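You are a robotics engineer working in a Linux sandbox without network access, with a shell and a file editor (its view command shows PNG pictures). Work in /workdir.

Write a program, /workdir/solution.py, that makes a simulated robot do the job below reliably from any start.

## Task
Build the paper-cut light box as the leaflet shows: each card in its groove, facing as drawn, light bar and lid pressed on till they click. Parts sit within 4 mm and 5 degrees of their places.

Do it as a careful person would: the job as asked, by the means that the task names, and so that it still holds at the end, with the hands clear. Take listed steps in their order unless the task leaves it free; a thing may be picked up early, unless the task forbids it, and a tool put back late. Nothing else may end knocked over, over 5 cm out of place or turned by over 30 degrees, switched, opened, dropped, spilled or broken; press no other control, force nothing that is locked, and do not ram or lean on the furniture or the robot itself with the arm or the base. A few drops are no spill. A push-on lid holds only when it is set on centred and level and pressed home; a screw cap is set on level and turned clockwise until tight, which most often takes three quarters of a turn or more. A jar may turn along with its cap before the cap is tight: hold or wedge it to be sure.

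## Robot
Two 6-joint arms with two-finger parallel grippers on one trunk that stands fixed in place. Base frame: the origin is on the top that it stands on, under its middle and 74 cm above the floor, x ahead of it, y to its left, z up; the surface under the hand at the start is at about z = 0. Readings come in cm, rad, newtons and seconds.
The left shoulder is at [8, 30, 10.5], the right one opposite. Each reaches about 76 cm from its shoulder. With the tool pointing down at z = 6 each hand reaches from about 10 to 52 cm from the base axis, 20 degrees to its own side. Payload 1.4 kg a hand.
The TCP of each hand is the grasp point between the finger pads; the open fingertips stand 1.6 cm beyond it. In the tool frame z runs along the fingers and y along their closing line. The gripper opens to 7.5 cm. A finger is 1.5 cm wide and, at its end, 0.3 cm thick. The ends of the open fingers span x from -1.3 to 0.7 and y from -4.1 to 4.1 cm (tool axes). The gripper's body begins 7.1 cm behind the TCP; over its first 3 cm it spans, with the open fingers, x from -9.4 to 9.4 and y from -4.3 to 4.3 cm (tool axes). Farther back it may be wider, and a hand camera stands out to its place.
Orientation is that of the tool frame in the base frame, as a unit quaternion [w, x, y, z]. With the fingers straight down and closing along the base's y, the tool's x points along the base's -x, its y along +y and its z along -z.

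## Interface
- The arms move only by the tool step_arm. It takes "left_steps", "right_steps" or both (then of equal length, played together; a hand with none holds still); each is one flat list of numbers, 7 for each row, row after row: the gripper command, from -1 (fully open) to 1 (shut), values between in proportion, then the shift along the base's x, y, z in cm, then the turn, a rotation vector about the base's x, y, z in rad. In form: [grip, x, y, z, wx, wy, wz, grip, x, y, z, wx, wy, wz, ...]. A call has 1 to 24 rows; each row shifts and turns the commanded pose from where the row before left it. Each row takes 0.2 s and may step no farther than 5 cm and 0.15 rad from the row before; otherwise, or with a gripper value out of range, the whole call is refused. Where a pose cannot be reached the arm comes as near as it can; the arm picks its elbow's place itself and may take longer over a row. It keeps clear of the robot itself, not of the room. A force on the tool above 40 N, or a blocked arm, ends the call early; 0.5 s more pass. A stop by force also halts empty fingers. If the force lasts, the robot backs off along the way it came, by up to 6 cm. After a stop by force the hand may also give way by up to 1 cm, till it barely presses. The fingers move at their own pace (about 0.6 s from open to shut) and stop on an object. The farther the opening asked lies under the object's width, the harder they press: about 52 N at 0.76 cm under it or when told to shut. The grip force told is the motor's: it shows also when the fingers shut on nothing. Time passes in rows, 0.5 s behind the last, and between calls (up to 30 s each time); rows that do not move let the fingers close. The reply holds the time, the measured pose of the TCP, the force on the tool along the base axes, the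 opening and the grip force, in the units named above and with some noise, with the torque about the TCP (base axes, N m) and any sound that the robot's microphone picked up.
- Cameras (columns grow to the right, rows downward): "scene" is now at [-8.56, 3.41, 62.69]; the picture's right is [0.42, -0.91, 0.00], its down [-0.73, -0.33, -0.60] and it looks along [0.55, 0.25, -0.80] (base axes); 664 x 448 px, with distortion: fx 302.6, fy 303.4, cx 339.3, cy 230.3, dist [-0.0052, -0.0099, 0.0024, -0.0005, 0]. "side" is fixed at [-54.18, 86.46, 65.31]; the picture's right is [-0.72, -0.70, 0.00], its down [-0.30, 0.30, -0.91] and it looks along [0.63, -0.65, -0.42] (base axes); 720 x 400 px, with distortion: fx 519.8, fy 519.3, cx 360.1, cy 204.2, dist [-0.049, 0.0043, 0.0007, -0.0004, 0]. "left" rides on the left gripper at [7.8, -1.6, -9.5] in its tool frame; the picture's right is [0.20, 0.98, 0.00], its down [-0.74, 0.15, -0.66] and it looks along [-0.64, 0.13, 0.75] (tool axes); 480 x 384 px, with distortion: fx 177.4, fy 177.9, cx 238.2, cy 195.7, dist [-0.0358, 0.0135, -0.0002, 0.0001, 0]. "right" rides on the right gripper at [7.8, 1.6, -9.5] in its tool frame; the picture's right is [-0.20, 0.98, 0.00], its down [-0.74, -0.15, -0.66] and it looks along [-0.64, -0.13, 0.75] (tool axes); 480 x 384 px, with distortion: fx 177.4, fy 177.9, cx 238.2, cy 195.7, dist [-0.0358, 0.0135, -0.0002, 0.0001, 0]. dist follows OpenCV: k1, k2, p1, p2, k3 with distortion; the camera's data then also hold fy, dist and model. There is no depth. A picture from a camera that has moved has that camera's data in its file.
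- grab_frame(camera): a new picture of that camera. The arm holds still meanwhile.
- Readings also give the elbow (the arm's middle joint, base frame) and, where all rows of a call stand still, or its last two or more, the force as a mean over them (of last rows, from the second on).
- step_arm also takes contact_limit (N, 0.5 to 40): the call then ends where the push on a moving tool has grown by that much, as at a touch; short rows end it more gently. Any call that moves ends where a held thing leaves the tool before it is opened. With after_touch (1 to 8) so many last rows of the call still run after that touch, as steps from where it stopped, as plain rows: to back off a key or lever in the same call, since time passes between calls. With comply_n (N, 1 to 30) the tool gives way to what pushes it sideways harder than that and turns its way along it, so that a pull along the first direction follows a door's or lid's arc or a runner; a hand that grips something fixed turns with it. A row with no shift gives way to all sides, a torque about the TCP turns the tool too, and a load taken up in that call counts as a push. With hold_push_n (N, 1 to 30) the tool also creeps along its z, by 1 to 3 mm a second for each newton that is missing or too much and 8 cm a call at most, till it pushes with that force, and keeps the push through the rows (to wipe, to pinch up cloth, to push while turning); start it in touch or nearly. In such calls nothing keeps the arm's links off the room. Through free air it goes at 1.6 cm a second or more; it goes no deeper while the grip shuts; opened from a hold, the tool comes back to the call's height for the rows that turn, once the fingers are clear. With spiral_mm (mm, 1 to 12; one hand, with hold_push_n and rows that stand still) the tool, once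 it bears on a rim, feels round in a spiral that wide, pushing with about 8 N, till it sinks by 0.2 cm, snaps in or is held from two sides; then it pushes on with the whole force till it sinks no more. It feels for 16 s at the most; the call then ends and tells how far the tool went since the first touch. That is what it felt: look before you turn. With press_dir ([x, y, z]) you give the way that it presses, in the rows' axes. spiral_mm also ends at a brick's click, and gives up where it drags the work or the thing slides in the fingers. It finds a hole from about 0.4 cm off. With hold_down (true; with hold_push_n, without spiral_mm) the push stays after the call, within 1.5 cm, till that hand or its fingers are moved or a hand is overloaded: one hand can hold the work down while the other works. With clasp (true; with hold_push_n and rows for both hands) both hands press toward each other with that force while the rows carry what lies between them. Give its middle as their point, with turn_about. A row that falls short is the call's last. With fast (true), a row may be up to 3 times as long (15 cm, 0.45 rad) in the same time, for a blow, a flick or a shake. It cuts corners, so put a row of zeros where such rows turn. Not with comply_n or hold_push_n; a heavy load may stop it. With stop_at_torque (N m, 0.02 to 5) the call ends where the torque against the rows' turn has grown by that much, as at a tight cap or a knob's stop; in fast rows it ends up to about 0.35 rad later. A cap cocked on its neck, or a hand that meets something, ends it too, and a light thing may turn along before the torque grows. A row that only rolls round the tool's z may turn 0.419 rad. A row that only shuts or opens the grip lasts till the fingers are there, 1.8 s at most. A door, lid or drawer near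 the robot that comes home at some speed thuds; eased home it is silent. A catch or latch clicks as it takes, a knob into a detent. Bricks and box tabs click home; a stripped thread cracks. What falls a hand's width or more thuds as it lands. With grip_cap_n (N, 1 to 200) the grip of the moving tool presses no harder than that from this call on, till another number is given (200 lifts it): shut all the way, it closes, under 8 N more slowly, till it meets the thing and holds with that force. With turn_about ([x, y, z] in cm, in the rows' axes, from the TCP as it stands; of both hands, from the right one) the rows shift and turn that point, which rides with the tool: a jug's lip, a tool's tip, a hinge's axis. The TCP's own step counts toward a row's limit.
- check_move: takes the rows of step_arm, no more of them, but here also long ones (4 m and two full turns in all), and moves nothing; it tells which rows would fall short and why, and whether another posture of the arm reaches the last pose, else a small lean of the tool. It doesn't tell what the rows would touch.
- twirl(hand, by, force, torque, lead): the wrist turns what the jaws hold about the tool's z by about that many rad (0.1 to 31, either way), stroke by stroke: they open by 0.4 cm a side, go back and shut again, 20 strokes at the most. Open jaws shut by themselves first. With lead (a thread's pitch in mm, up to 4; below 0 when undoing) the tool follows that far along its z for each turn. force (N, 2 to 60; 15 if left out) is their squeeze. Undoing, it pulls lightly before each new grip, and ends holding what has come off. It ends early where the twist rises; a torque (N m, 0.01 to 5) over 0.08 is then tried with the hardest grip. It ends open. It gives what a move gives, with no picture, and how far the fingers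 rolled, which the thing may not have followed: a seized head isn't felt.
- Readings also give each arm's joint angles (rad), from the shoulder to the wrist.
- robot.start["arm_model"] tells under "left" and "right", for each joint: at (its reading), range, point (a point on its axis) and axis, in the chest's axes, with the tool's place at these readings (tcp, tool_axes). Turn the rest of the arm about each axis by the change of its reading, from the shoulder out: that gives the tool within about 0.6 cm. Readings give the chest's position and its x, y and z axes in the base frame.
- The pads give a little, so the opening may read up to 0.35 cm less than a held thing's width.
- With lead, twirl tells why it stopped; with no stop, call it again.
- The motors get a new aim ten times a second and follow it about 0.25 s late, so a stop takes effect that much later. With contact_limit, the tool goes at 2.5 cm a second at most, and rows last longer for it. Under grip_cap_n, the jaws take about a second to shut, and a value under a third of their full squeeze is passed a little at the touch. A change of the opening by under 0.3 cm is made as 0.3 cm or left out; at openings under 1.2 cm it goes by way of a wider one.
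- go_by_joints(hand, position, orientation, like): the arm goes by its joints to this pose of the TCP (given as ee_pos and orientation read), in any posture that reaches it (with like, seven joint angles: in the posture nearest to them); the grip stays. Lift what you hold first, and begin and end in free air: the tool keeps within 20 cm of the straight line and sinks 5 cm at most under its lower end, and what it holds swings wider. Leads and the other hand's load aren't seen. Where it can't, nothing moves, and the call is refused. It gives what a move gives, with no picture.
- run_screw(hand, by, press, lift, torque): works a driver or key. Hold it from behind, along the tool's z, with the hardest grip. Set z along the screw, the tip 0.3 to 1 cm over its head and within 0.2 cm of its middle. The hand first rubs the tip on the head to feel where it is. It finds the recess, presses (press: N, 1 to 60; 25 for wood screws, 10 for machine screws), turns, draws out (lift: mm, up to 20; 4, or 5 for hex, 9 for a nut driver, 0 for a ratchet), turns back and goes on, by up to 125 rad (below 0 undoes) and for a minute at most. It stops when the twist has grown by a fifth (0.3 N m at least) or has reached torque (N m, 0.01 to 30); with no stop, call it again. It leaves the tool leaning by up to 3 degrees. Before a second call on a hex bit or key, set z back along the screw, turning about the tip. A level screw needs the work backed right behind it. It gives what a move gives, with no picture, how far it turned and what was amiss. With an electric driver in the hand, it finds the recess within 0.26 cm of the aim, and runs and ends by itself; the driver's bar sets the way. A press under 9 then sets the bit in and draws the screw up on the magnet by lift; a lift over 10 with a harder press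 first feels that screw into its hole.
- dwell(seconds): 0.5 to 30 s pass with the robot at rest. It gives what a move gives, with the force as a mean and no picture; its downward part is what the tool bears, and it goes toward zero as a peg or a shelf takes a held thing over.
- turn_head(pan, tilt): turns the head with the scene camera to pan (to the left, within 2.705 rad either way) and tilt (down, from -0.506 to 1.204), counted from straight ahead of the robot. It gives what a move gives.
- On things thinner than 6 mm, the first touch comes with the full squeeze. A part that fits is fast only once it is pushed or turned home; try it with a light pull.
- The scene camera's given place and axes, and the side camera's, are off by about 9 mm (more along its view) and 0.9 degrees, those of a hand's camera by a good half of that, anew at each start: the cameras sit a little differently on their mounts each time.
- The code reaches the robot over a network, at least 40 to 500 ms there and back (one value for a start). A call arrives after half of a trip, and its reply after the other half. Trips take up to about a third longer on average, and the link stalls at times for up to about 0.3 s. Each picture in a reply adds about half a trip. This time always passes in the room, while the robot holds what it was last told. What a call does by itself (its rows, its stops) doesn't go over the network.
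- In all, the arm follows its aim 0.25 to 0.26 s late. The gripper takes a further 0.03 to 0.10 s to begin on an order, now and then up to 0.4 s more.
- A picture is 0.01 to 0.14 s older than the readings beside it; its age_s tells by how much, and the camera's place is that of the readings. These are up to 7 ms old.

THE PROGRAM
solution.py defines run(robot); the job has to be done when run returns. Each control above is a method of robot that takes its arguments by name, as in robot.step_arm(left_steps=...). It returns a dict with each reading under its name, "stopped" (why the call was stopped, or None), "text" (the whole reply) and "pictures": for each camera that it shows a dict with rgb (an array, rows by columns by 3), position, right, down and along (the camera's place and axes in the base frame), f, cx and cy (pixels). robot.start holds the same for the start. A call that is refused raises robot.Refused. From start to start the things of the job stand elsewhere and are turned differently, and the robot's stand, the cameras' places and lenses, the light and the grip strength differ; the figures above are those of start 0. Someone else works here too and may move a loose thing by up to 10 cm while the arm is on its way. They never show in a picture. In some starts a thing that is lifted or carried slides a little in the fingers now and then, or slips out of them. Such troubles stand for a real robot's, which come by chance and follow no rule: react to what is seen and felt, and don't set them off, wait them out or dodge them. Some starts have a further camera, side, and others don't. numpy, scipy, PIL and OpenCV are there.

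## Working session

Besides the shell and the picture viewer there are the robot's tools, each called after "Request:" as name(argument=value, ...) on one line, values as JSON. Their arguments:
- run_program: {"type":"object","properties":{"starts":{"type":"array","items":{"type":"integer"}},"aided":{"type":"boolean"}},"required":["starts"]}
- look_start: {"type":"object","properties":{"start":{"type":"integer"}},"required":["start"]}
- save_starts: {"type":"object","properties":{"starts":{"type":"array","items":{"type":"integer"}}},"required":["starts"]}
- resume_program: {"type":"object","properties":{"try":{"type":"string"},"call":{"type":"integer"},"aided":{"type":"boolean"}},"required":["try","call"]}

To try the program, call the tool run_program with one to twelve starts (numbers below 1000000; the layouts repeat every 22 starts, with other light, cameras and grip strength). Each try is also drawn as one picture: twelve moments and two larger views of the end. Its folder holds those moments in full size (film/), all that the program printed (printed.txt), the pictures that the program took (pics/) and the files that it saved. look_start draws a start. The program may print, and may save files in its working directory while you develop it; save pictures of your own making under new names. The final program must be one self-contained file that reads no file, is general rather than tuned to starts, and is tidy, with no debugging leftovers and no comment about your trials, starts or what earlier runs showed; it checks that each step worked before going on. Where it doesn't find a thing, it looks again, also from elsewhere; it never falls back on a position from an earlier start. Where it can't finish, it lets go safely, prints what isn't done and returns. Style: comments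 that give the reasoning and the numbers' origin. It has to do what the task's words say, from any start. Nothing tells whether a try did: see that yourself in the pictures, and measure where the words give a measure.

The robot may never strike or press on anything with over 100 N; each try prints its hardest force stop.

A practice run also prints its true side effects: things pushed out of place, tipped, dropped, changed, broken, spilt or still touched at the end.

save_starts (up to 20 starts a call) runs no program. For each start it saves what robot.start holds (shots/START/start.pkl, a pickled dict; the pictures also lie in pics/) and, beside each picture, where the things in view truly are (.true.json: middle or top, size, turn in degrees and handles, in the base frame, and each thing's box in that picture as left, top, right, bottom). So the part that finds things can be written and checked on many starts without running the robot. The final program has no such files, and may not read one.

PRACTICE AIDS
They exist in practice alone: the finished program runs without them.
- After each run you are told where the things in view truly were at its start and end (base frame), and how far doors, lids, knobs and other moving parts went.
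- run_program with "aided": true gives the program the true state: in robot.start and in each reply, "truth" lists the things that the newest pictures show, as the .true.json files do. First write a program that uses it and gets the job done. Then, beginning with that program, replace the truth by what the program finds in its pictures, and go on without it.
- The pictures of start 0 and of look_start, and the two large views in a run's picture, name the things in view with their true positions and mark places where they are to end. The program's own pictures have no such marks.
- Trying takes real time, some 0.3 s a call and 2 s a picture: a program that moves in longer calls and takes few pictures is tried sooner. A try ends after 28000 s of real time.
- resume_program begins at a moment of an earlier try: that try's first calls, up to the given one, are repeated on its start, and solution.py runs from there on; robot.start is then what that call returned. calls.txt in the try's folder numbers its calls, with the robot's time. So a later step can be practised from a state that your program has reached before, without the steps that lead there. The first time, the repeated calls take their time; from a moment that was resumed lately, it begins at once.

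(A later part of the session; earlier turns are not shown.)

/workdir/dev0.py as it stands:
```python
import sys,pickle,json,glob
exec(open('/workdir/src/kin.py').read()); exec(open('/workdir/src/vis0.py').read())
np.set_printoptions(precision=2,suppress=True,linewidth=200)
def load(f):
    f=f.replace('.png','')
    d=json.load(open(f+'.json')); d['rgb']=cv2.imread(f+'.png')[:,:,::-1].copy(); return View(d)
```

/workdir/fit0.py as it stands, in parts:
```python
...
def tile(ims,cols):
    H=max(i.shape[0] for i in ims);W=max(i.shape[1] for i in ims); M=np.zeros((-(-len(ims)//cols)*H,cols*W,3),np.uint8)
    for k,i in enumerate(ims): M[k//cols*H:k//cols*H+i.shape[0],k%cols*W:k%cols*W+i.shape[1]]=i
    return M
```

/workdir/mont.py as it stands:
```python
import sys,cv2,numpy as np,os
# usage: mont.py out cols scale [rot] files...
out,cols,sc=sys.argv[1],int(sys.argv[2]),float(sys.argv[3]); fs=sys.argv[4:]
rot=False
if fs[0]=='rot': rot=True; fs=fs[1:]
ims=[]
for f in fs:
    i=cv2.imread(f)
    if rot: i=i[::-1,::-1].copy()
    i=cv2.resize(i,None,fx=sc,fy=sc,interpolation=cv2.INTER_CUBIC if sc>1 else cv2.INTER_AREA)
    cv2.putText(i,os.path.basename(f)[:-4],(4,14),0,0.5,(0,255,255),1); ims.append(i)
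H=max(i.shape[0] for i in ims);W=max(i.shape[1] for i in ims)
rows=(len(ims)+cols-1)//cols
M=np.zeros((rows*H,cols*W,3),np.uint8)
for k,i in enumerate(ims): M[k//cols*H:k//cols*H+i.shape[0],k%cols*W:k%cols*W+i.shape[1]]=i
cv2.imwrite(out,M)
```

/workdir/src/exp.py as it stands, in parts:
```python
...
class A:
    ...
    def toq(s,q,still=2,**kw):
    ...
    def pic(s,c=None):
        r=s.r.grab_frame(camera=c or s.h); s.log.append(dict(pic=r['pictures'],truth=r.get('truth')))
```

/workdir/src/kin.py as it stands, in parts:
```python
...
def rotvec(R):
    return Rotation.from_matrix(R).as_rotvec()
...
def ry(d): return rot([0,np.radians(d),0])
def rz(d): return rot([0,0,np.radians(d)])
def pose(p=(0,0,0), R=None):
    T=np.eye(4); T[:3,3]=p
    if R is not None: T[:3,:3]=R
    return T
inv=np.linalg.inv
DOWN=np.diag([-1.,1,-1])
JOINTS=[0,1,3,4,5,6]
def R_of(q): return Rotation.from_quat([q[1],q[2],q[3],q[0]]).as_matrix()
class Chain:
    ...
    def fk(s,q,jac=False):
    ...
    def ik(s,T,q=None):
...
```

View /workdir/v/a.png

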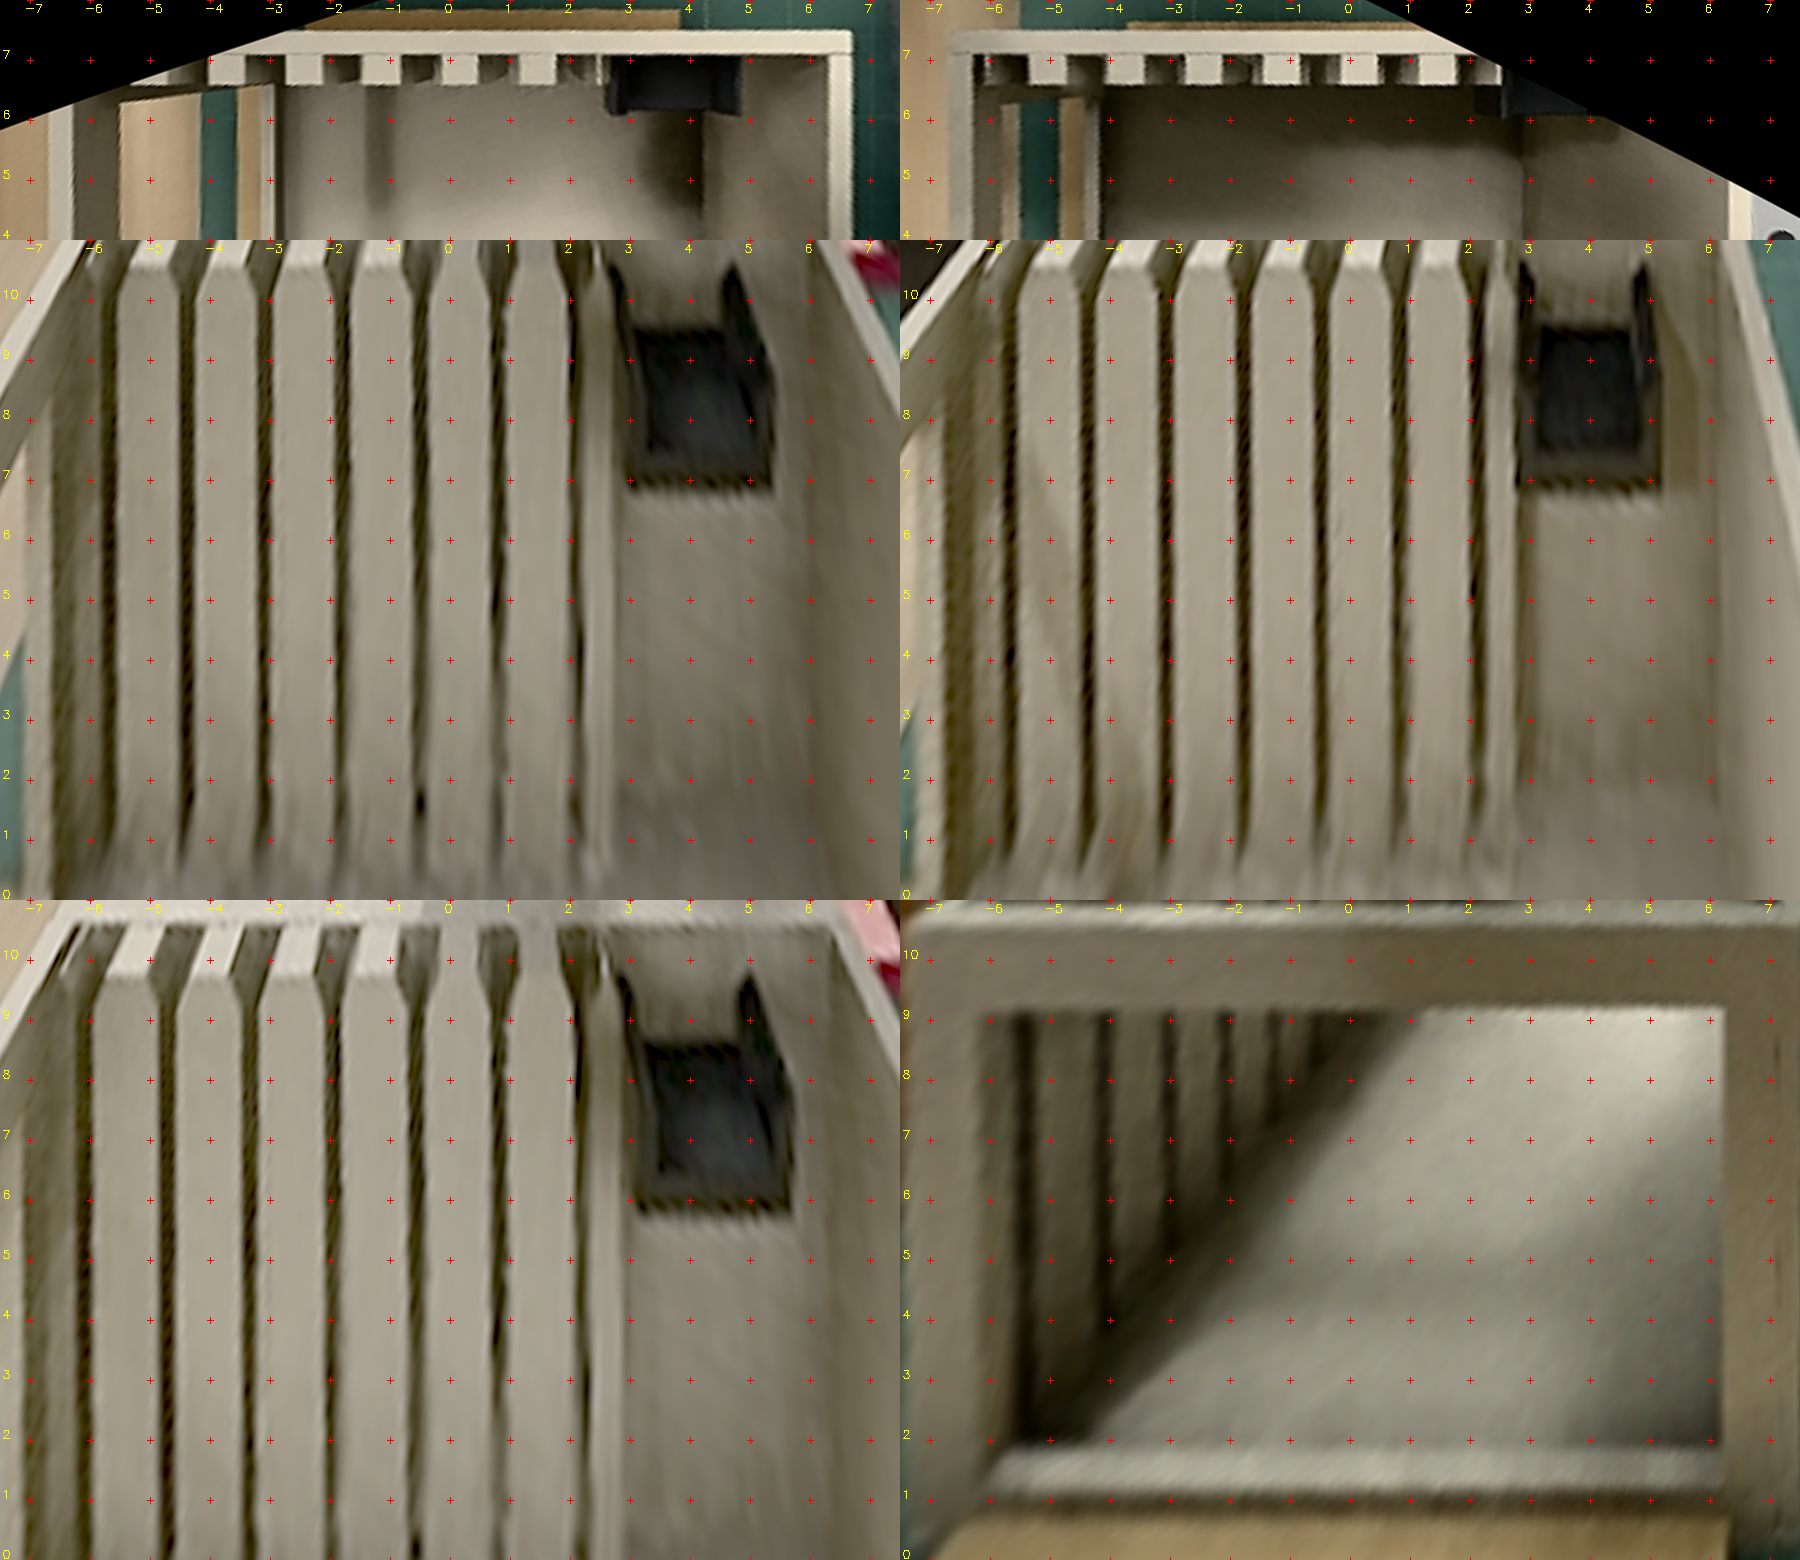

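```bash
cd /workdir
cat > src/e2.py <<'EOF'
def run(robot):
    log=[]
    try: go(robot,log)
    finally: pickle.dump(log,open('log.pkl','wb'))
def go(robot,log):
    L=A(robot,'left',log);R=A(robot,'right',log)
    L.go([41,29,17],ry(-12)@DOWN)
    def tour(a,lst,cam=None):
        for p,yaw,t in lst:
            try: a.go(p,rz(yaw)@ry(-t)@DOWN); a.pic(cam)
            except AssertionError as e: print('skip',e)
    tour(L,[((50,22,20),0,35),((58,22,22),0,40),((44,17,16),0,15),((41,12,14),-80,5),((41,12,7),-80,5),((38,12,8),-90,5),((42,12,14),-130,0),((40,12,8),-150,10),((40,12,14),-130,0),((38,12,16),-90,20)])
    L.go([33,3,20],rz(-90)@ry(-25)@DOWN); L.g=0.5; L.toq(L.qc,still=3)
    R.go([41,-29,17],ry(-12)@DOWN)
    tour(R,[((33,-15,25),90,50),((24,-3,26),30,50),((33,-15,25),90,50),((43,-3,25),140,50),((35,-20,22),90,40)])
    L.pic('scene')
    print('friction')
    L.go([25,13,23],rz(-90)@ry(-30)@DOWN)
    for sg in (1,-1,1):
        L.toq(L.qc+sg*np.array([8,25,25,22,24,24])*1e-3,still=0)
        for i in range(14): L.toq(L.qc+sg*0.002,still=0)
        print('big')
        for i in range(3): L.toq(L.qc+sg*0.010,still=0)
        print('turn')
    print('dither')
    for k in range(3):
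        q=L.qc+np.random.randn(6)*0.02
        L.toq(q)
        qs=[q]+[q+(-1)**i*a*np.array([7,23,20,18,19,18])*1e-3 for i,a in enumerate(np.linspace(4,0.5,14))]+[q]
        Ts=[L.ch.fk(x) for x in qs]
        rows=[[L.g,*(b[:3,3]-a[:3,3]),*rotvec(b[:3,:3]@a[:3,:3].T)] for a,b in zip(Ts,Ts[1:])]
        robot.step_arm(left_steps=[float(x) for r in rows for x in r])
        L.toq(q)
    for g in (0.8,0.9,0.8,0.7,1,0.85,1,0.6):
        L.g=g; print(g,L.toq(L.qc,still=0)['clock'])
EOF
cat src/kin.py src/exp.py src/e2.py > solution.py
```

```text
(no output)
```

Request:
run_program(starts=[10], aided=true)

```text
start 10: the program crashed; ended at 118 s after 84 calls; force stops 0; side effects: none; picture: runs/006_start10/film.png
truly, at the start (base frame, cm): scalloped mount middle [27.3, 33.5, 5.9], turned -90.0 degrees; grass layer middle [32.4, 33.5, 5.9], turned -90.0 degrees; owl layer middle [18.3, -7.5, 5.9], turned -90.0 degrees; tree layer middle [22.8, 33.5, 5.9], turned -90.0 degrees; fir layer middle [28.2, -7.5, 5.9], turned -90.0 degrees; hill layer middle [23.4, -7.5, 5.9], turned -90.0 degrees; sky layer middle [37.0, 33.5, 5.9], turned -90.0 degrees; battery light bar middle [38.3, 15.0, 1.7], turned -85.0 degrees; light box lid middle [39.1, -7.5, 2.4], turned -90.0 degrees; washi tape roll middle [42.9, -41.0, 1.7], turned -90.0 degrees; pink page frame middle [27.5, -29.5, 1.9], turned -90.0 degrees; light box leaflet middle [59.4, 17.6, 13.3], turned -90.0 degrees; sequin pot middle [42.9, -49.0, 2.0], turned -90.0 degrees; light box case middle [25.0, 13.0, 6.2], turned -90.0 degrees; teal cover front middle [26.9, -46.9, 3.3], turned to 12.0 degrees (shut 90.0, open 0.0); teal cover spine middle [26.9, -54.8, 1.9], turned to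 -0.0 degrees (shut 90.0, open 0.0)
truly, at the end (base frame, cm): scalloped mount middle [27.3, 33.5, 5.9], turned -90.0 degrees; grass layer middle [32.4, 33.5, 5.9], turned -90.0 degrees; owl layer middle [18.3, -7.5, 5.9], turned -90.0 degrees; tree layer middle [22.8, 33.5, 5.9], turned -90.0 degrees; fir layer middle [28.2, -7.5, 5.9], turned -90.0 degrees; hill layer middle [23.4, -7.5, 5.9], turned -90.0 degrees; sky layer middle [37.0, 33.5, 5.9], turned -90.0 degrees; battery light bar middle [38.3, 15.0, 1.7], turned -85.0 degrees; light box lid middle [39.1, -7.5, 2.4], turned -90.0 degrees; light box case middle [25.0, 13.0, 6.2], turned -90.0 degrees; pink page frame middle [27.5, -29.5, 1.9], turned -90.0 degrees; washi tape roll middle [42.9, -41.0, 1.7], turned -90.0 degrees; light box leaflet middle [59.4, 17.6, 13.3], turned -90.0 degrees; teal cover front middle [26.9, -46.9, 3.3], turned to 12.0 degrees (shut 90.0, open 0.0); sequin pot middle [42.9, -49.0, 2.0], turned -90.0 degrees
truly, parts that move: teal cover front turns from 90 (shut) to 0 (open) degrees: 12 at the start, 12 to 12 on the way, 12 at the end; teal cover spine turns from 90 (shut) to 0 (open) degrees: -0 at the start, -0 to -0 on the way, -0 at the end
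 -16 -20 -17 -18 -15] [-1.6, -0.8, -2.7] 1.83
left dq [ 0  0 -7  0  0  0] lag [ -9 -18 -15 -19 -20 -17] [-2.0, 0.6, -4.8] 1.83
big
left dq [ -7 -10  -2 -10  -7  -7] lag [-12 -18 -23 -19 -23 -20] [-1.7, -2.2, -3.8] 1.83
left dq [-10 -12  -8  -9 -10  -9] lag [-12 -16 -25 -20 -23 -21] [-1.5, -0.8, -3.5] 1.83
left dq [-16  -6 -16  -5 -16 -21] lag [ -6 -20 -19 -25 -17 -10] [-1.1, -1.5, -4.0] 1.83
turn
left dq [2 0 0 0 0 0] lag [ 0  5  6 -3  7 14] [-0.4, 1.6, -0.3] 1.83
left dq [3 0 0 0 0 3] lag [-1  7  8 -1  9 13] [1.1, 1.2, 1.3] 1.83
left dq [-1  0  0  0  0  0] lag [ 2  9 10  1 11 15] [-1.4, 0.9, -0.8] 1.83
left dq [0 0 0 0 0 2] lag [ 4 11 12  3 13 15] [0.4, 1.2, 1.5] 1.83
left dq [1 2 0 0 0 0] lag [ 5 11 14  5 15 17] [-1.1, 0.7, 0.7] 1.83
left dq [2 0 2 0 4 5] lag [ 5 13 14  7 13 14] [1.7, 1.8, 4.6] 1.83
left dq [0 2 0 1 0 2] lag [ 7 13 16  8 15 14] [0.8, 1.6, 2.5] 1.83
left dq [ 0  0  5 -1  1  2] lag [ 9 15 13 11 16 14] [1.1, 1.3, 4.7] 1.83
left dq [0 9 2 1 2 2] lag [11  8 13 12 16 14] [1.1, 2.1, 1.7] 1.83
left dq [4 0 3 0 0 1] lag [ 9 10 12 14 18 15] [2.1, 1.1, 3.7] 1.83
left dq [3 0 2 0 2 6] lag [ 8 12 12 16 18 11] [2.7, 1.8, 2.4] 1.83
left dq [7 1 0 0 5 0] lag [ 3 13 14 18 15 13] [-0.3, 2.6, 0.3] 1.83
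left dq [0 2 0 2 0 0] lag [ 5 13 16 18 17 15] [-0.2, 0.9, 0.7] 1.83
left dq [0 0 2 0 0 0] lag [ 7 15 16 20 19 17] [1.3, 2.1, 2.0] 1.83
left dq [0 5 0 2 4 0] lag [ 9 12 18 20 17 19] [1.0, 1.6, 1.6] 1.83
big
left dq [ 9  9 10  9 10  7] lag [10 13 18 21 17 22] [1.1, 1.8, 2.7] 1.83
left dq [ 7  7 18 10  7  8] lag [13 16 10 21 20 24] [0.0, 1.7, 0.6] 1.83
left dq [12 11  5 10 11 16] lag [11 15 15 21 19 18] [1.3, 0.6, 2.9] 1.83
turn
dither
left dq [14  0 -2 -1 50 11] lag [ 10   9 -12  -1  20  15] [-2.3, 3.4, -4.2] 1.83
Traceback (most recent call last):
  File "solution.py", line 78, in run
    try: go(robot,log)
         ~~^^^^^^^^^^^
  File "solution.py", line 107, in go
    robot.step_arm(left_steps=[float(x) for r in rows for x in r])
    ~~~~~~~~~~~~~~^^^^^^^^^^^^^^^^^^^^^^^^^^^^^^^^^^^^^^^^^^^^^^^^
Refused: row 1 steps farther than a row can; nothing moved
```

```bash
cd /workdir && head -42 runs/006_start10/printed.txt | cut -c1-170; P=runs/006_start10/pics; F=($(ls $P/*left.png $P/*right.png| grep -v 000_)); python3 mont.py v/a.png 4 1.0 rot ${F[@]}
```

```text
left dq [   7 -124  -16  -12    9    2] lag [  9 -13 -34  -9  18   7] [-0.9, 1.0, -2.8] 7.5
left dq [ 180    3  -82 -333  111  131] lag [  8  11 -20 -25  19  19] [-5.6, 2.5, -2.9] 7.5
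left dq [ -12  328 -563   85    2   -2] lag [-10  41 -56  40  13 -14] [-14.5, 2.7, -10.1] 7.5
left dq [ 134 -150  417  196   -9  154] lag [  9 -25   1  29  -8  16] [11.3, -2.7, 3.5] 7.5
left dq [  204    56   -54   176  -139 -1149] lag [  7  19 -16  15 -20 -18] [-10.7, 7.5, -6.4] 7.5
left dq [   2   -2  282 -253    0    0] lag [  5  -4  20 -26 -20 -18] [5.2, -1.7, 3.1] 7.5
left dq [  47 -101  149  -18  -11 -127] lag [  5 -25  12 -18 -15 -18] [8.1, -4.2, 3.1] 7.5
skip ((42, 12, 14), np.float64(0.03233757712760754), array([ 0.57229743,  0.49845421,  1.13969829,  1.50355242,  1.57081675,
       -1.69657721]))
skip ((40, 12, 8), np.float64(-0.04580965237903234), array([ 0.51933773,  0.43953714,  1.44615124,  1.34459219,  1.4202048 ,
       -2.10529965]))
left dq [  19    0 -197  239   39 -679] lag [  8 -23 -19  18  19 -17] [-2.3, 1.6, -4.2] 7.5
left dq [-108 -105   24  -73 -273  564] lag [-10 -32  18 -21 -17  17] [9.5, -4.7, 4.9] 7.5
left dq [ 236   -5 -122    0  -14  277] lag [  5 -22 -14  -8 -16  14] [3.7, -2.0, 0.2] 7.5
left dq [ 0  0 -2  0  0  2] lag [  5 -22 -12  -8 -16  12] [2.0, -0.9, -1.4] 1.83
right dq [  11 -133   -9  -37    5   17] lag [  7 -16   4 -26  19  10] [4.9, -1.6, 2.7] 7.5
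right dq [  155  -270   114   100  -820 -1291] lag [ 10 -26  16  21 -19 -12] [6.5, -0.7, 5.8] 7.5
right dq [ 985 -276  267 -501 1291 1703] lag [  5 -20  21 -26  20  20] [2.1, 4.4, 6.1] 7.5
right dq [ -967   229  -224   494 -1286 -1694] lag [ -8  21 -27  28 -24 -21] [-5.7, 3.0, -6.5] 7.5
skip ((43, -3, 25), -9.0, array([ 0.4321161 ,  0.77543179,  0.61064756,  2.20345651,  0.79764259,
       -2.19107567]))
skip ((35, -20, 22), np.float64(-0.04864696970030358), array([ 0.09198501,  0.10288618,  1.3772263 ,  1.58453697,  0.87616404,
       -1.45088561]))
friction
left dq [-117 -503  393   33 -101  -82] lag [-22  -6   7  28 -24 -31] [2.9, -3.3, 5.1] 1.83
left dq [ 0  0 28 21  0  0] lag [-14  19   4  29   0  -7] [-0.5, -1.4, 2.9] 1.83
left dq [0 2 0 4 0 0] lag [-12  19   6  27   2  -5] [-0.3, -1.4, 2.7] 1.83
left dq [-2  0  1  3  0  0] lag [-8 21  7 26  4 -3] [-1.0, -1.3, 2.2] 1.83
left dq [ 0 11  0  4  0  0] lag [-6 12  9 24  6 -1] [-1.0, -0.1, 2.0] 1.83
left dq [2 0 0 0 0 0] lag [-6 14 11 26  8  1] [0.4, -0.1, 2.4] 1.83
left dq [-2  5  0  8  0  0] lag [-2 11 13 20 10  3] [-1.1, -0.6, 1.7] 1.83
left dq [0 0 0 0 0 0] lag [ 0 13 15 22 12  5] [-0.2, 0.3, 2.5] 1.83
left dq [4 0 2 0 2 0] lag [-2 15 15 24 12  7] [-0.3, 0.8, 2.6] 1.83
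left dq [0 0 2 2 0 0] lag [ 0 17 15 24 14  9] [-0.7, 0.9, 2.5] 1.83
left dq [1 7 2 2 3 2] lag [ 1 12 15 24 13  9] [0.4, 1.1, 2.9] 1.83
left dq [ 0  9  1  7 -1  0] lag [ 3  5 16 19 16 11] [0.5, 1.2, 0.9] 1.83
left dq [ 0  0  0  2  0 -2] lag [ 5  7 18 19 18 15] [0.7, -0.3, 3.8] 1.83
left dq [2 0 2 3 1 2] lag [ 5  9 18 18 19 15] [2.5, 0.7, 3.3] 1.83
left dq [0 5 0 5 2 0] lag [ 7  6 20 15 19 17] [0.1, 1.5, 0.9] 1.83
left dq [2 0 7 0 2 1] lag [ 7  8 15 17 19 18] [1.6, 0.2, 3.3] 1.83
big
left dq [12  5  2  9 12 11] lag [ 5 13 23 18 17 17] [1.7, 1.8, 2.9] 1.83
```

View /workdir/v/a.png

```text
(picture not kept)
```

```bash
cd /workdir && cat > t4.py <<'EOF'
exec(open('fit0.py').read())
def crop(f,x0,y0,x1,y1,sc,g=1.0):
    i=cv2.imread(f)[::-1,::-1][y0:y1,x0:x1]
    return (255*(cv2.resize(i,None,fx=sc,fy=sc,interpolation=cv2.INTER_CUBIC)/255.)**(1/g)).astype(np.uint8)
P='runs/006_start10/pics/'
ims=[crop(P+'006_left.png',180,165,300,265,5,1.4),crop(P+'030_right.png',110,110,280,270,3.4,2),crop(P+'013_left.png',185,260,305,384,4.5,1.2),crop(P+'008_left.png',150,310,330,384,3.4,1.2),crop(P+'033_right.png',160,110,280,250,4,2),crop('runs/005_start10/pics/093_right.png',170,150,290,320,3.3,1.2)]
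cv2.imwrite('v/a.png',tile(ims,3))
EOF
python3 t4.py
```

```text
(no output)
```

View /workdir/v/a.png

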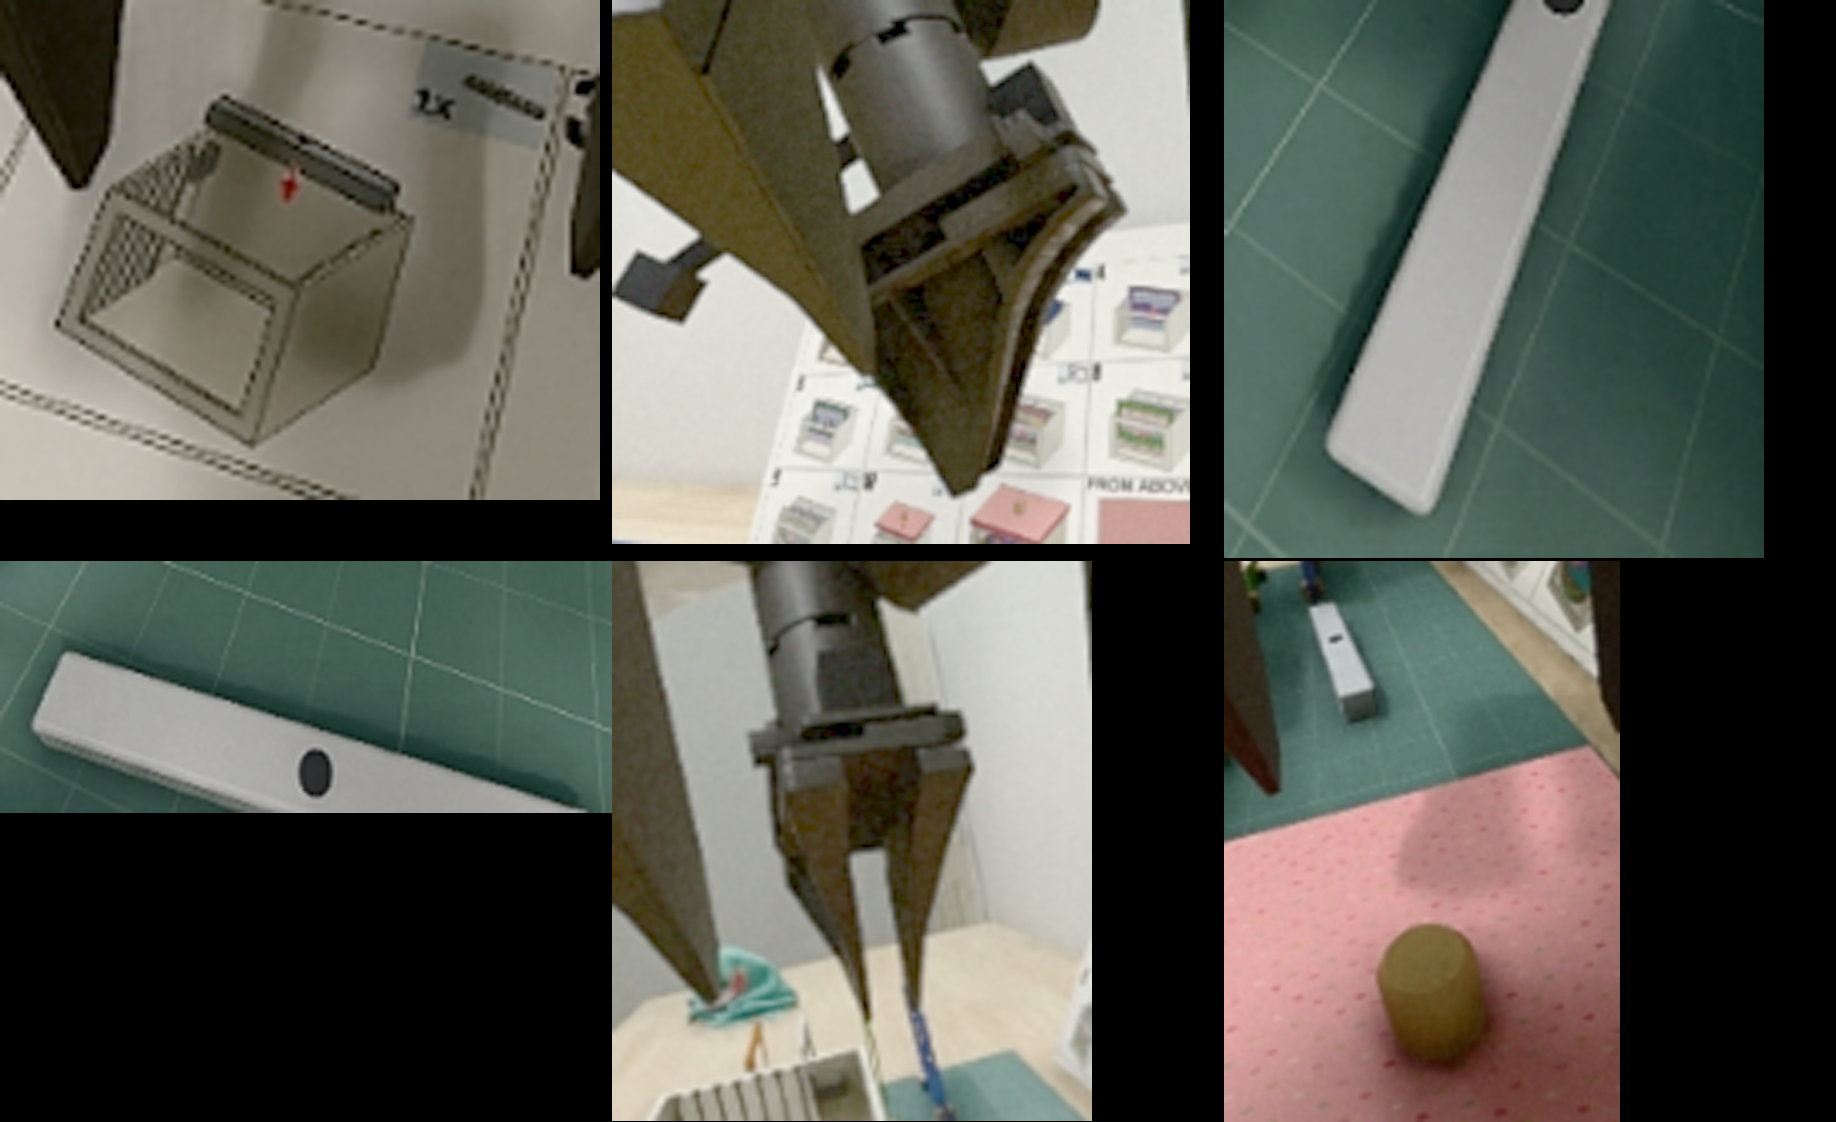

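```bash
cd /workdir && cat > src/e3.py <<'EOF'
def run(robot):
    log=[]
    np.set_printoptions(precision=2,suppress=True,linewidth=200)
    L=A(robot,'left',log)
    L.go([41,29,17],ry(-12)@DOWN)
    L.go([25,13,24],rz(-90)@ry(-33)@DOWN)
    D=np.array([8,19,19,20,19,18])*1e-3
    q0=L.qc.copy(); tip=np.r_[inv(L.ch.fk(q0))[:3,:3]@[0,0,-10],1]
    def play(qs):
        Ts=[L.ch.fk(x) for x in [L.qc]+list(qs)]
        rows=[[L.g,*(b[:3,3]-a[:3,3]),*rotvec(b[:3,:3]@a[:3,:3].T)] for a,b in zip(Ts,Ts[1:])]
        r=robot.step_arm(left_steps=[float(x) for r in rows for x in r]); L.qc=qs[-1].copy()
        L.q=np.array(r['left_joint angles'])[JOINTS]; L.T=pose(r['left_ee_pos'],R_of(r['left_orientation']))
        return r
    def rep(tag,q): print(tag,np.round((q-L.q)*1000).astype(int),'tip mm',10*((L.T-L.ch.fk(q))@tip)[:3],'fk',10*(L.T-L.ch.fk(L.q))[:3,3])
    for k in range(5): play([q0]); rep('still',q0)
    rng=np.random.default_rng(0)
    for name,amps in [('d1',[(-1)**i*a for i,a in enumerate(np.linspace(2,.7,14))]),('d1b',[(-1)**i*a for i,a in enumerate(np.linspace(1.4,.6,20))]),('d2',[(-1)**i*a for i,a in enumerate(np.linspace(1.4,.7,10)) for _ in(0,1)])]:
        for k in range(7):
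            q=q0+rng.normal(size=6)*.012
            play([q]+[q+a*D for a in amps]+[q]); rep(name,q)
    bias=np.array([0,-5,-3,0,0,0])*1e-3
    for k in range(6):
        q=q0+rng.normal(size=6)*.012
        for it in range(3):
            e=q-L.q; s=np.where(np.abs(e)>.0015,np.sign(e),0)
            c=q+bias+s*D*.85 if it==0 else np.where(s==s0,c+e,q+bias+s*D*.85)
            c=np.where(s==0,q+bias,c); s0=s
            play([L.qc+(c-L.qc)*t for t in(.6,.85,1,1,1)]+[q+bias]); rep('ff%d'%it,q)
    print('descents')
    for mode in ('plain','ff','dith','dith','plain','ff','dith'):
        play([q0]);play([q0]+[q0+bias+(-1)**i*a*D for i,a in enumerate(np.linspace(2,.7,14))]+[q0+bias]); rep(mode+' top',q0)
        for k in range(4):
            qa=L.ch.ik(pose([0,0,-.4*k])@L.ch.fk(q0),q0)[0]; q=L.ch.ik(pose([0,0,-.4*(k+1)])@L.ch.fk(q0),q0)[0]
            s=np.clip((q-qa)/.002,-1,1)
            if mode=='plain': play([q+bias])
            if mode=='ff': play([qa+(q-qa)*t+bias+s*D for t in(0,.33,.66,1)])
            if mode=='dith': play([qa+(q-qa)*min(1,i/5)+bias+(-1)**i*a*D for i,a in enumerate([1.3]*6+list(np.linspace(1.3,.7,8)))]+[q+bias])
            rep(mode,q)
    for g in (0.8,0.9,0.8,0.7,1,0.85,1,0.6):
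        L.g=g; r=play([L.qc]); print(g,r['clock'],r['left_opening'],r['left_gripper_force'])
EOF
cat src/kin.py src/exp.py src/e3.py > solution.py
```

```text
(no output)
```

Request:
run_program(starts=[10,1], aided=true)

```text
start 10: the program crashed; ended at 13 s after 8 calls; force stops 0; side effects: none; picture: runs/007_start10/film.png
truly, at the start (base frame, cm): scalloped mount middle [27.3, 33.5, 5.9], turned -90.0 degrees; grass layer middle [32.4, 33.5, 5.9], turned -90.0 degrees; owl layer middle [18.3, -7.5, 5.9], turned -90.0 degrees; tree layer middle [22.8, 33.5, 5.9], turned -90.0 degrees; fir layer middle [28.2, -7.5, 5.9], turned -90.0 degrees; hill layer middle [23.4, -7.5, 5.9], turned -90.0 degrees; sky layer middle [37.0, 33.5, 5.9], turned -90.0 degrees; battery light bar middle [38.3, 15.0, 1.7], turned -85.0 degrees; light box lid middle [39.1, -7.5, 2.4], turned -90.0 degrees; washi tape roll middle [42.9, -41.0, 1.7], turned -90.0 degrees; pink page frame middle [27.5, -29.5, 1.9], turned -90.0 degrees; light box leaflet middle [59.4, 17.6, 13.3], turned -90.0 degrees; sequin pot middle [42.9, -49.0, 2.0], turned -90.0 degrees; light box case middle [25.0, 13.0, 6.2], turned -90.0 degrees; teal cover front middle [26.9, -46.9, 3.3], turned to 12.0 degrees (shut 90.0, open 0.0); teal cover spine middle [26.9, -54.8, 1.9], turned to -0.0 degrees (shut 90.0, open 0.0)
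truly, at the end (base frame, cm): scalloped mount middle [27.3, 33.5, 5.9], turned -90.0 degrees; grass layer middle [32.4, 33.5, 5.9], turned -90.0 degrees; owl layer middle [18.3, -7.5, 5.9], turned -90.0 degrees; tree layer middle [22.8, 33.5, 5.9], turned -90.0 degrees; fir layer middle [28.2, -7.5, 5.9], turned -90.0 degrees; hill layer middle [23.4, -7.5, 5.9], turned -90.0 degrees; sky layer middle [37.0, 33.5, 5.9], turned -90.0 degrees; battery light bar middle [38.3, 15.0, 1.7], turned -85.0 degrees; light box lid middle [39.1, -7.5, 2.4], turned -90.0 degrees; washi tape roll middle [42.9, -41.0, 1.7], turned -90.0 degrees; pink page frame middle [27.5, -29.5, 1.9], turned -90.0 degrees; light box case middle [25.0, 13.0, 6.2], turned -90.0 degrees; sequin pot middle [42.9, -49.0, 2.0], turned -90.0 degrees; teal cover front middle [26.9, -46.9, 3.3], turned to 12.0 degrees (shut 90.0, open 0.0); teal cover spine middle [26.9, -54.8, 1.9], turned to -0.0 degrees (shut 90.0, open 0.0); book box project board middle [31.5, -58.0, 0.9], turned -90.0 degrees
truly, parts that move: teal cover front turns from 90 (shut) to 0 (open) degrees: 12 at the start, 12 to 12 on the way, 12 at the end; teal cover spine turns from 90 (shut) to 0 (open) degrees: -0 at the start, -0 to -0 on the way, -0 at the end
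left dq [   7 -124  -16  -12    9    2] lag [  9 -13 -34  -9  18   7] [-0.9, 1.0, -2.8] 7.5
left dq [ 522 -482  215   73 -454 -950] lag [  9 -13  15  19 -17 -11] [4.2, -1.2, 5.4] 7.5
still [  9 -13  15  19 -17 -10] tip mm [11.99  0.19  1.42] fk [0.28 0.03 0.09]
still [  9 -13  15  19 -17 -10] tip mm [11.56  0.22  1.32] fk [ 0.08  0.03 -0.01]
still [  9 -13  15  19 -17 -10] tip mm [11.5   0.18  1.22] fk [-0.02  0.03 -0.11]
still [  9 -13  13  19 -17 -10] tip mm [11.4   0.18  1.12] fk [ 0.1  -0.1   0.36]
still [  9 -13  13  19 -17 -10] tip mm [11.2  -0.02  0.72] fk [-0.1  -0.3  -0.04]
Traceback (most recent call last):
  File "solution.py", line 96, in run
    play([q]+[q+a*D for a in amps]+[q]); rep(name,q)
    ~~~~^^^^^^^^^^^^^^^^^^^^^^^^^^^^^^^
  File "solution.py", line 87, in play
    r=robot.step_arm(left_steps=[float(x) for r in rows for x in r]); L.qc=qs[-1].copy()
Refused: row 3 steps farther than a row can; nothing moved

start 1: the program crashed; ended at 12 s after 8 calls; force stops 0; side effects: none; picture: runs/007_start1/film.png
truly, at the start (base frame, cm): scalloped mount middle [27.3, 33.5, 5.9], turned -90.0 degrees; grass layer middle [32.4, 33.5, 5.9], turned -90.0 degrees; owl layer middle [18.3, -7.5, 5.9], turned -90.0 degrees; tree layer middle [22.8, 33.5, 5.9], turned -90.0 degrees; fir layer middle [28.2, -7.5, 5.9], turned -90.0 degrees; hill layer middle [23.4, -7.5, 5.9], turned -90.0 degrees; sky layer middle [37.0, 33.5, 5.9], turned -90.0 degrees; battery light bar middle [19.8, 33.2, 1.7], turned -87.0 degrees; light box lid middle [39.4, -4.7, 2.4], turned -93.0 degrees; washi tape roll middle [42.9, -41.0, 1.7], turned -90.0 degrees; pink page frame middle [27.5, -29.5, 1.9], turned -90.0 degrees; sequin pot middle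 [42.9, -49.0, 2.0], turned -90.0 degrees; light box case middle [25.0, 13.0, 6.2], turned -90.0 degrees; teal cover front middle [26.9, -46.9, 3.3], turned to 12.0 degrees (shut 90.0, open 0.0); light box leaflet middle [58.6, 13.0, 13.3], turned -90.0 degrees; teal cover spine middle [26.9, -54.8, 1.9], turned to -0.0 degrees (shut 90.0, open 0.0)
truly, at the end (base frame, cm): scalloped mount middle [27.3, 33.5, 5.9], turned -90.0 degrees; grass layer middle [32.4, 33.5, 5.9], turned -90.0 degrees; owl layer middle [18.3, -7.5, 5.9], turned -90.0 degrees; tree layer middle [22.8, 33.5, 5.9], turned -90.0 degrees; fir layer middle [28.2, -7.5, 5.9], turned -90.0 degrees; hill layer middle [23.4, -7.5, 5.9], turned -90.0 degrees; sky layer middle [37.0, 33.5, 5.9], turned -90.0 degrees; battery light bar middle [19.8, 33.2, 1.7], turned -87.0 degrees; light box lid middle [39.4, -4.7, 2.4], turned -93.0 degrees; washi tape roll middle [42.9, -41.0, 1.7], turned -90.0 degrees; pink page frame middle [27.5, -29.5, 1.9], turned -90.0 degrees; light box case middle [25.0, 13.0, 6.2], turned -90.0 degrees; sequin pot middle [42.9, -49.0, 2.0], turned -90.0 degrees; teal cover front middle [26.9, -46.9, 3.3], turned to 12.0 degrees (shut 90.0, open 0.0); teal cover spine middle [26.9, -54.8, 1.9], turned to -0.0 degrees (shut 90.0, open 0.0); book box project board middle [31.5, -58.0, 0.9], turned -90.0 degrees
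truly, parts that move: teal cover front turns from 90 (shut) to 0 (open) degrees: 12 at the start, 12 to 12 on the way, 12 at the end; teal cover spine turns from 90 (shut) to 0 (open) degrees: -0 at the start, -0 to -0 on the way, -0 at the end
left dq [   5 -114  -29   -7    7    2] lag [ 11 -22 -16 -17  20   6] [-1.2, 1.3, -3.5] 7.5
left dq [ 526 -483  227   70 -447 -941] lag [  7 -21  19  15 -22 -20] [4.8, -0.6, 4.9] 7.5
still [  7 -17  11  15 -15 -13] tip mm [ 9.32  0.32 -0.99] fk [ 0.26  0.03 -0.19]
still [  7 -17  11  15 -15 -13] tip mm [ 9.08  0.46 -0.99] fk [ 0.16  0.03 -0.19]
still [  7 -17  11  15 -15 -13] tip mm [ 8.85  0.49 -1.09] fk [ 0.06 -0.07 -0.29]
still [  7 -17  11  15 -15 -13] tip mm [ 8.85  0.49 -1.09] fk [ 0.06 -0.07 -0.29]
still [  7 -17  11  15 -15 -13] tip mm [ 8.75  0.49 -1.09] fk [-0.04 -0.07 -0.29]
Traceback (most recent call last):
  File "solution.py", line 96, in run
    play([q]+[q+a*D for a in amps]+[q]); rep(name,q)
    ~~~~^^^^^^^^^^^^^^^^^^^^^^^^^^^^^^^
  File "solution.py", line 87, in play
    r=robot.step_arm(left_steps=[float(x) for r in rows for x in r]); L.qc=qs[-1].copy()
Refused: row 3 steps farther than a row can; nothing moved
```

```bash
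cd /workdir && sed -i 's/a\*D for/a*D*SG for/g; s/^    q0=L.qc.copy(); tip/    SG=np.array([1,1,-1,1,1,1])\n    q0=L.qc.copy(); tip/' src/e3.py && cat src/kin.py src/exp.py src/e3.py > solution.py
```

```text
(no output)
```

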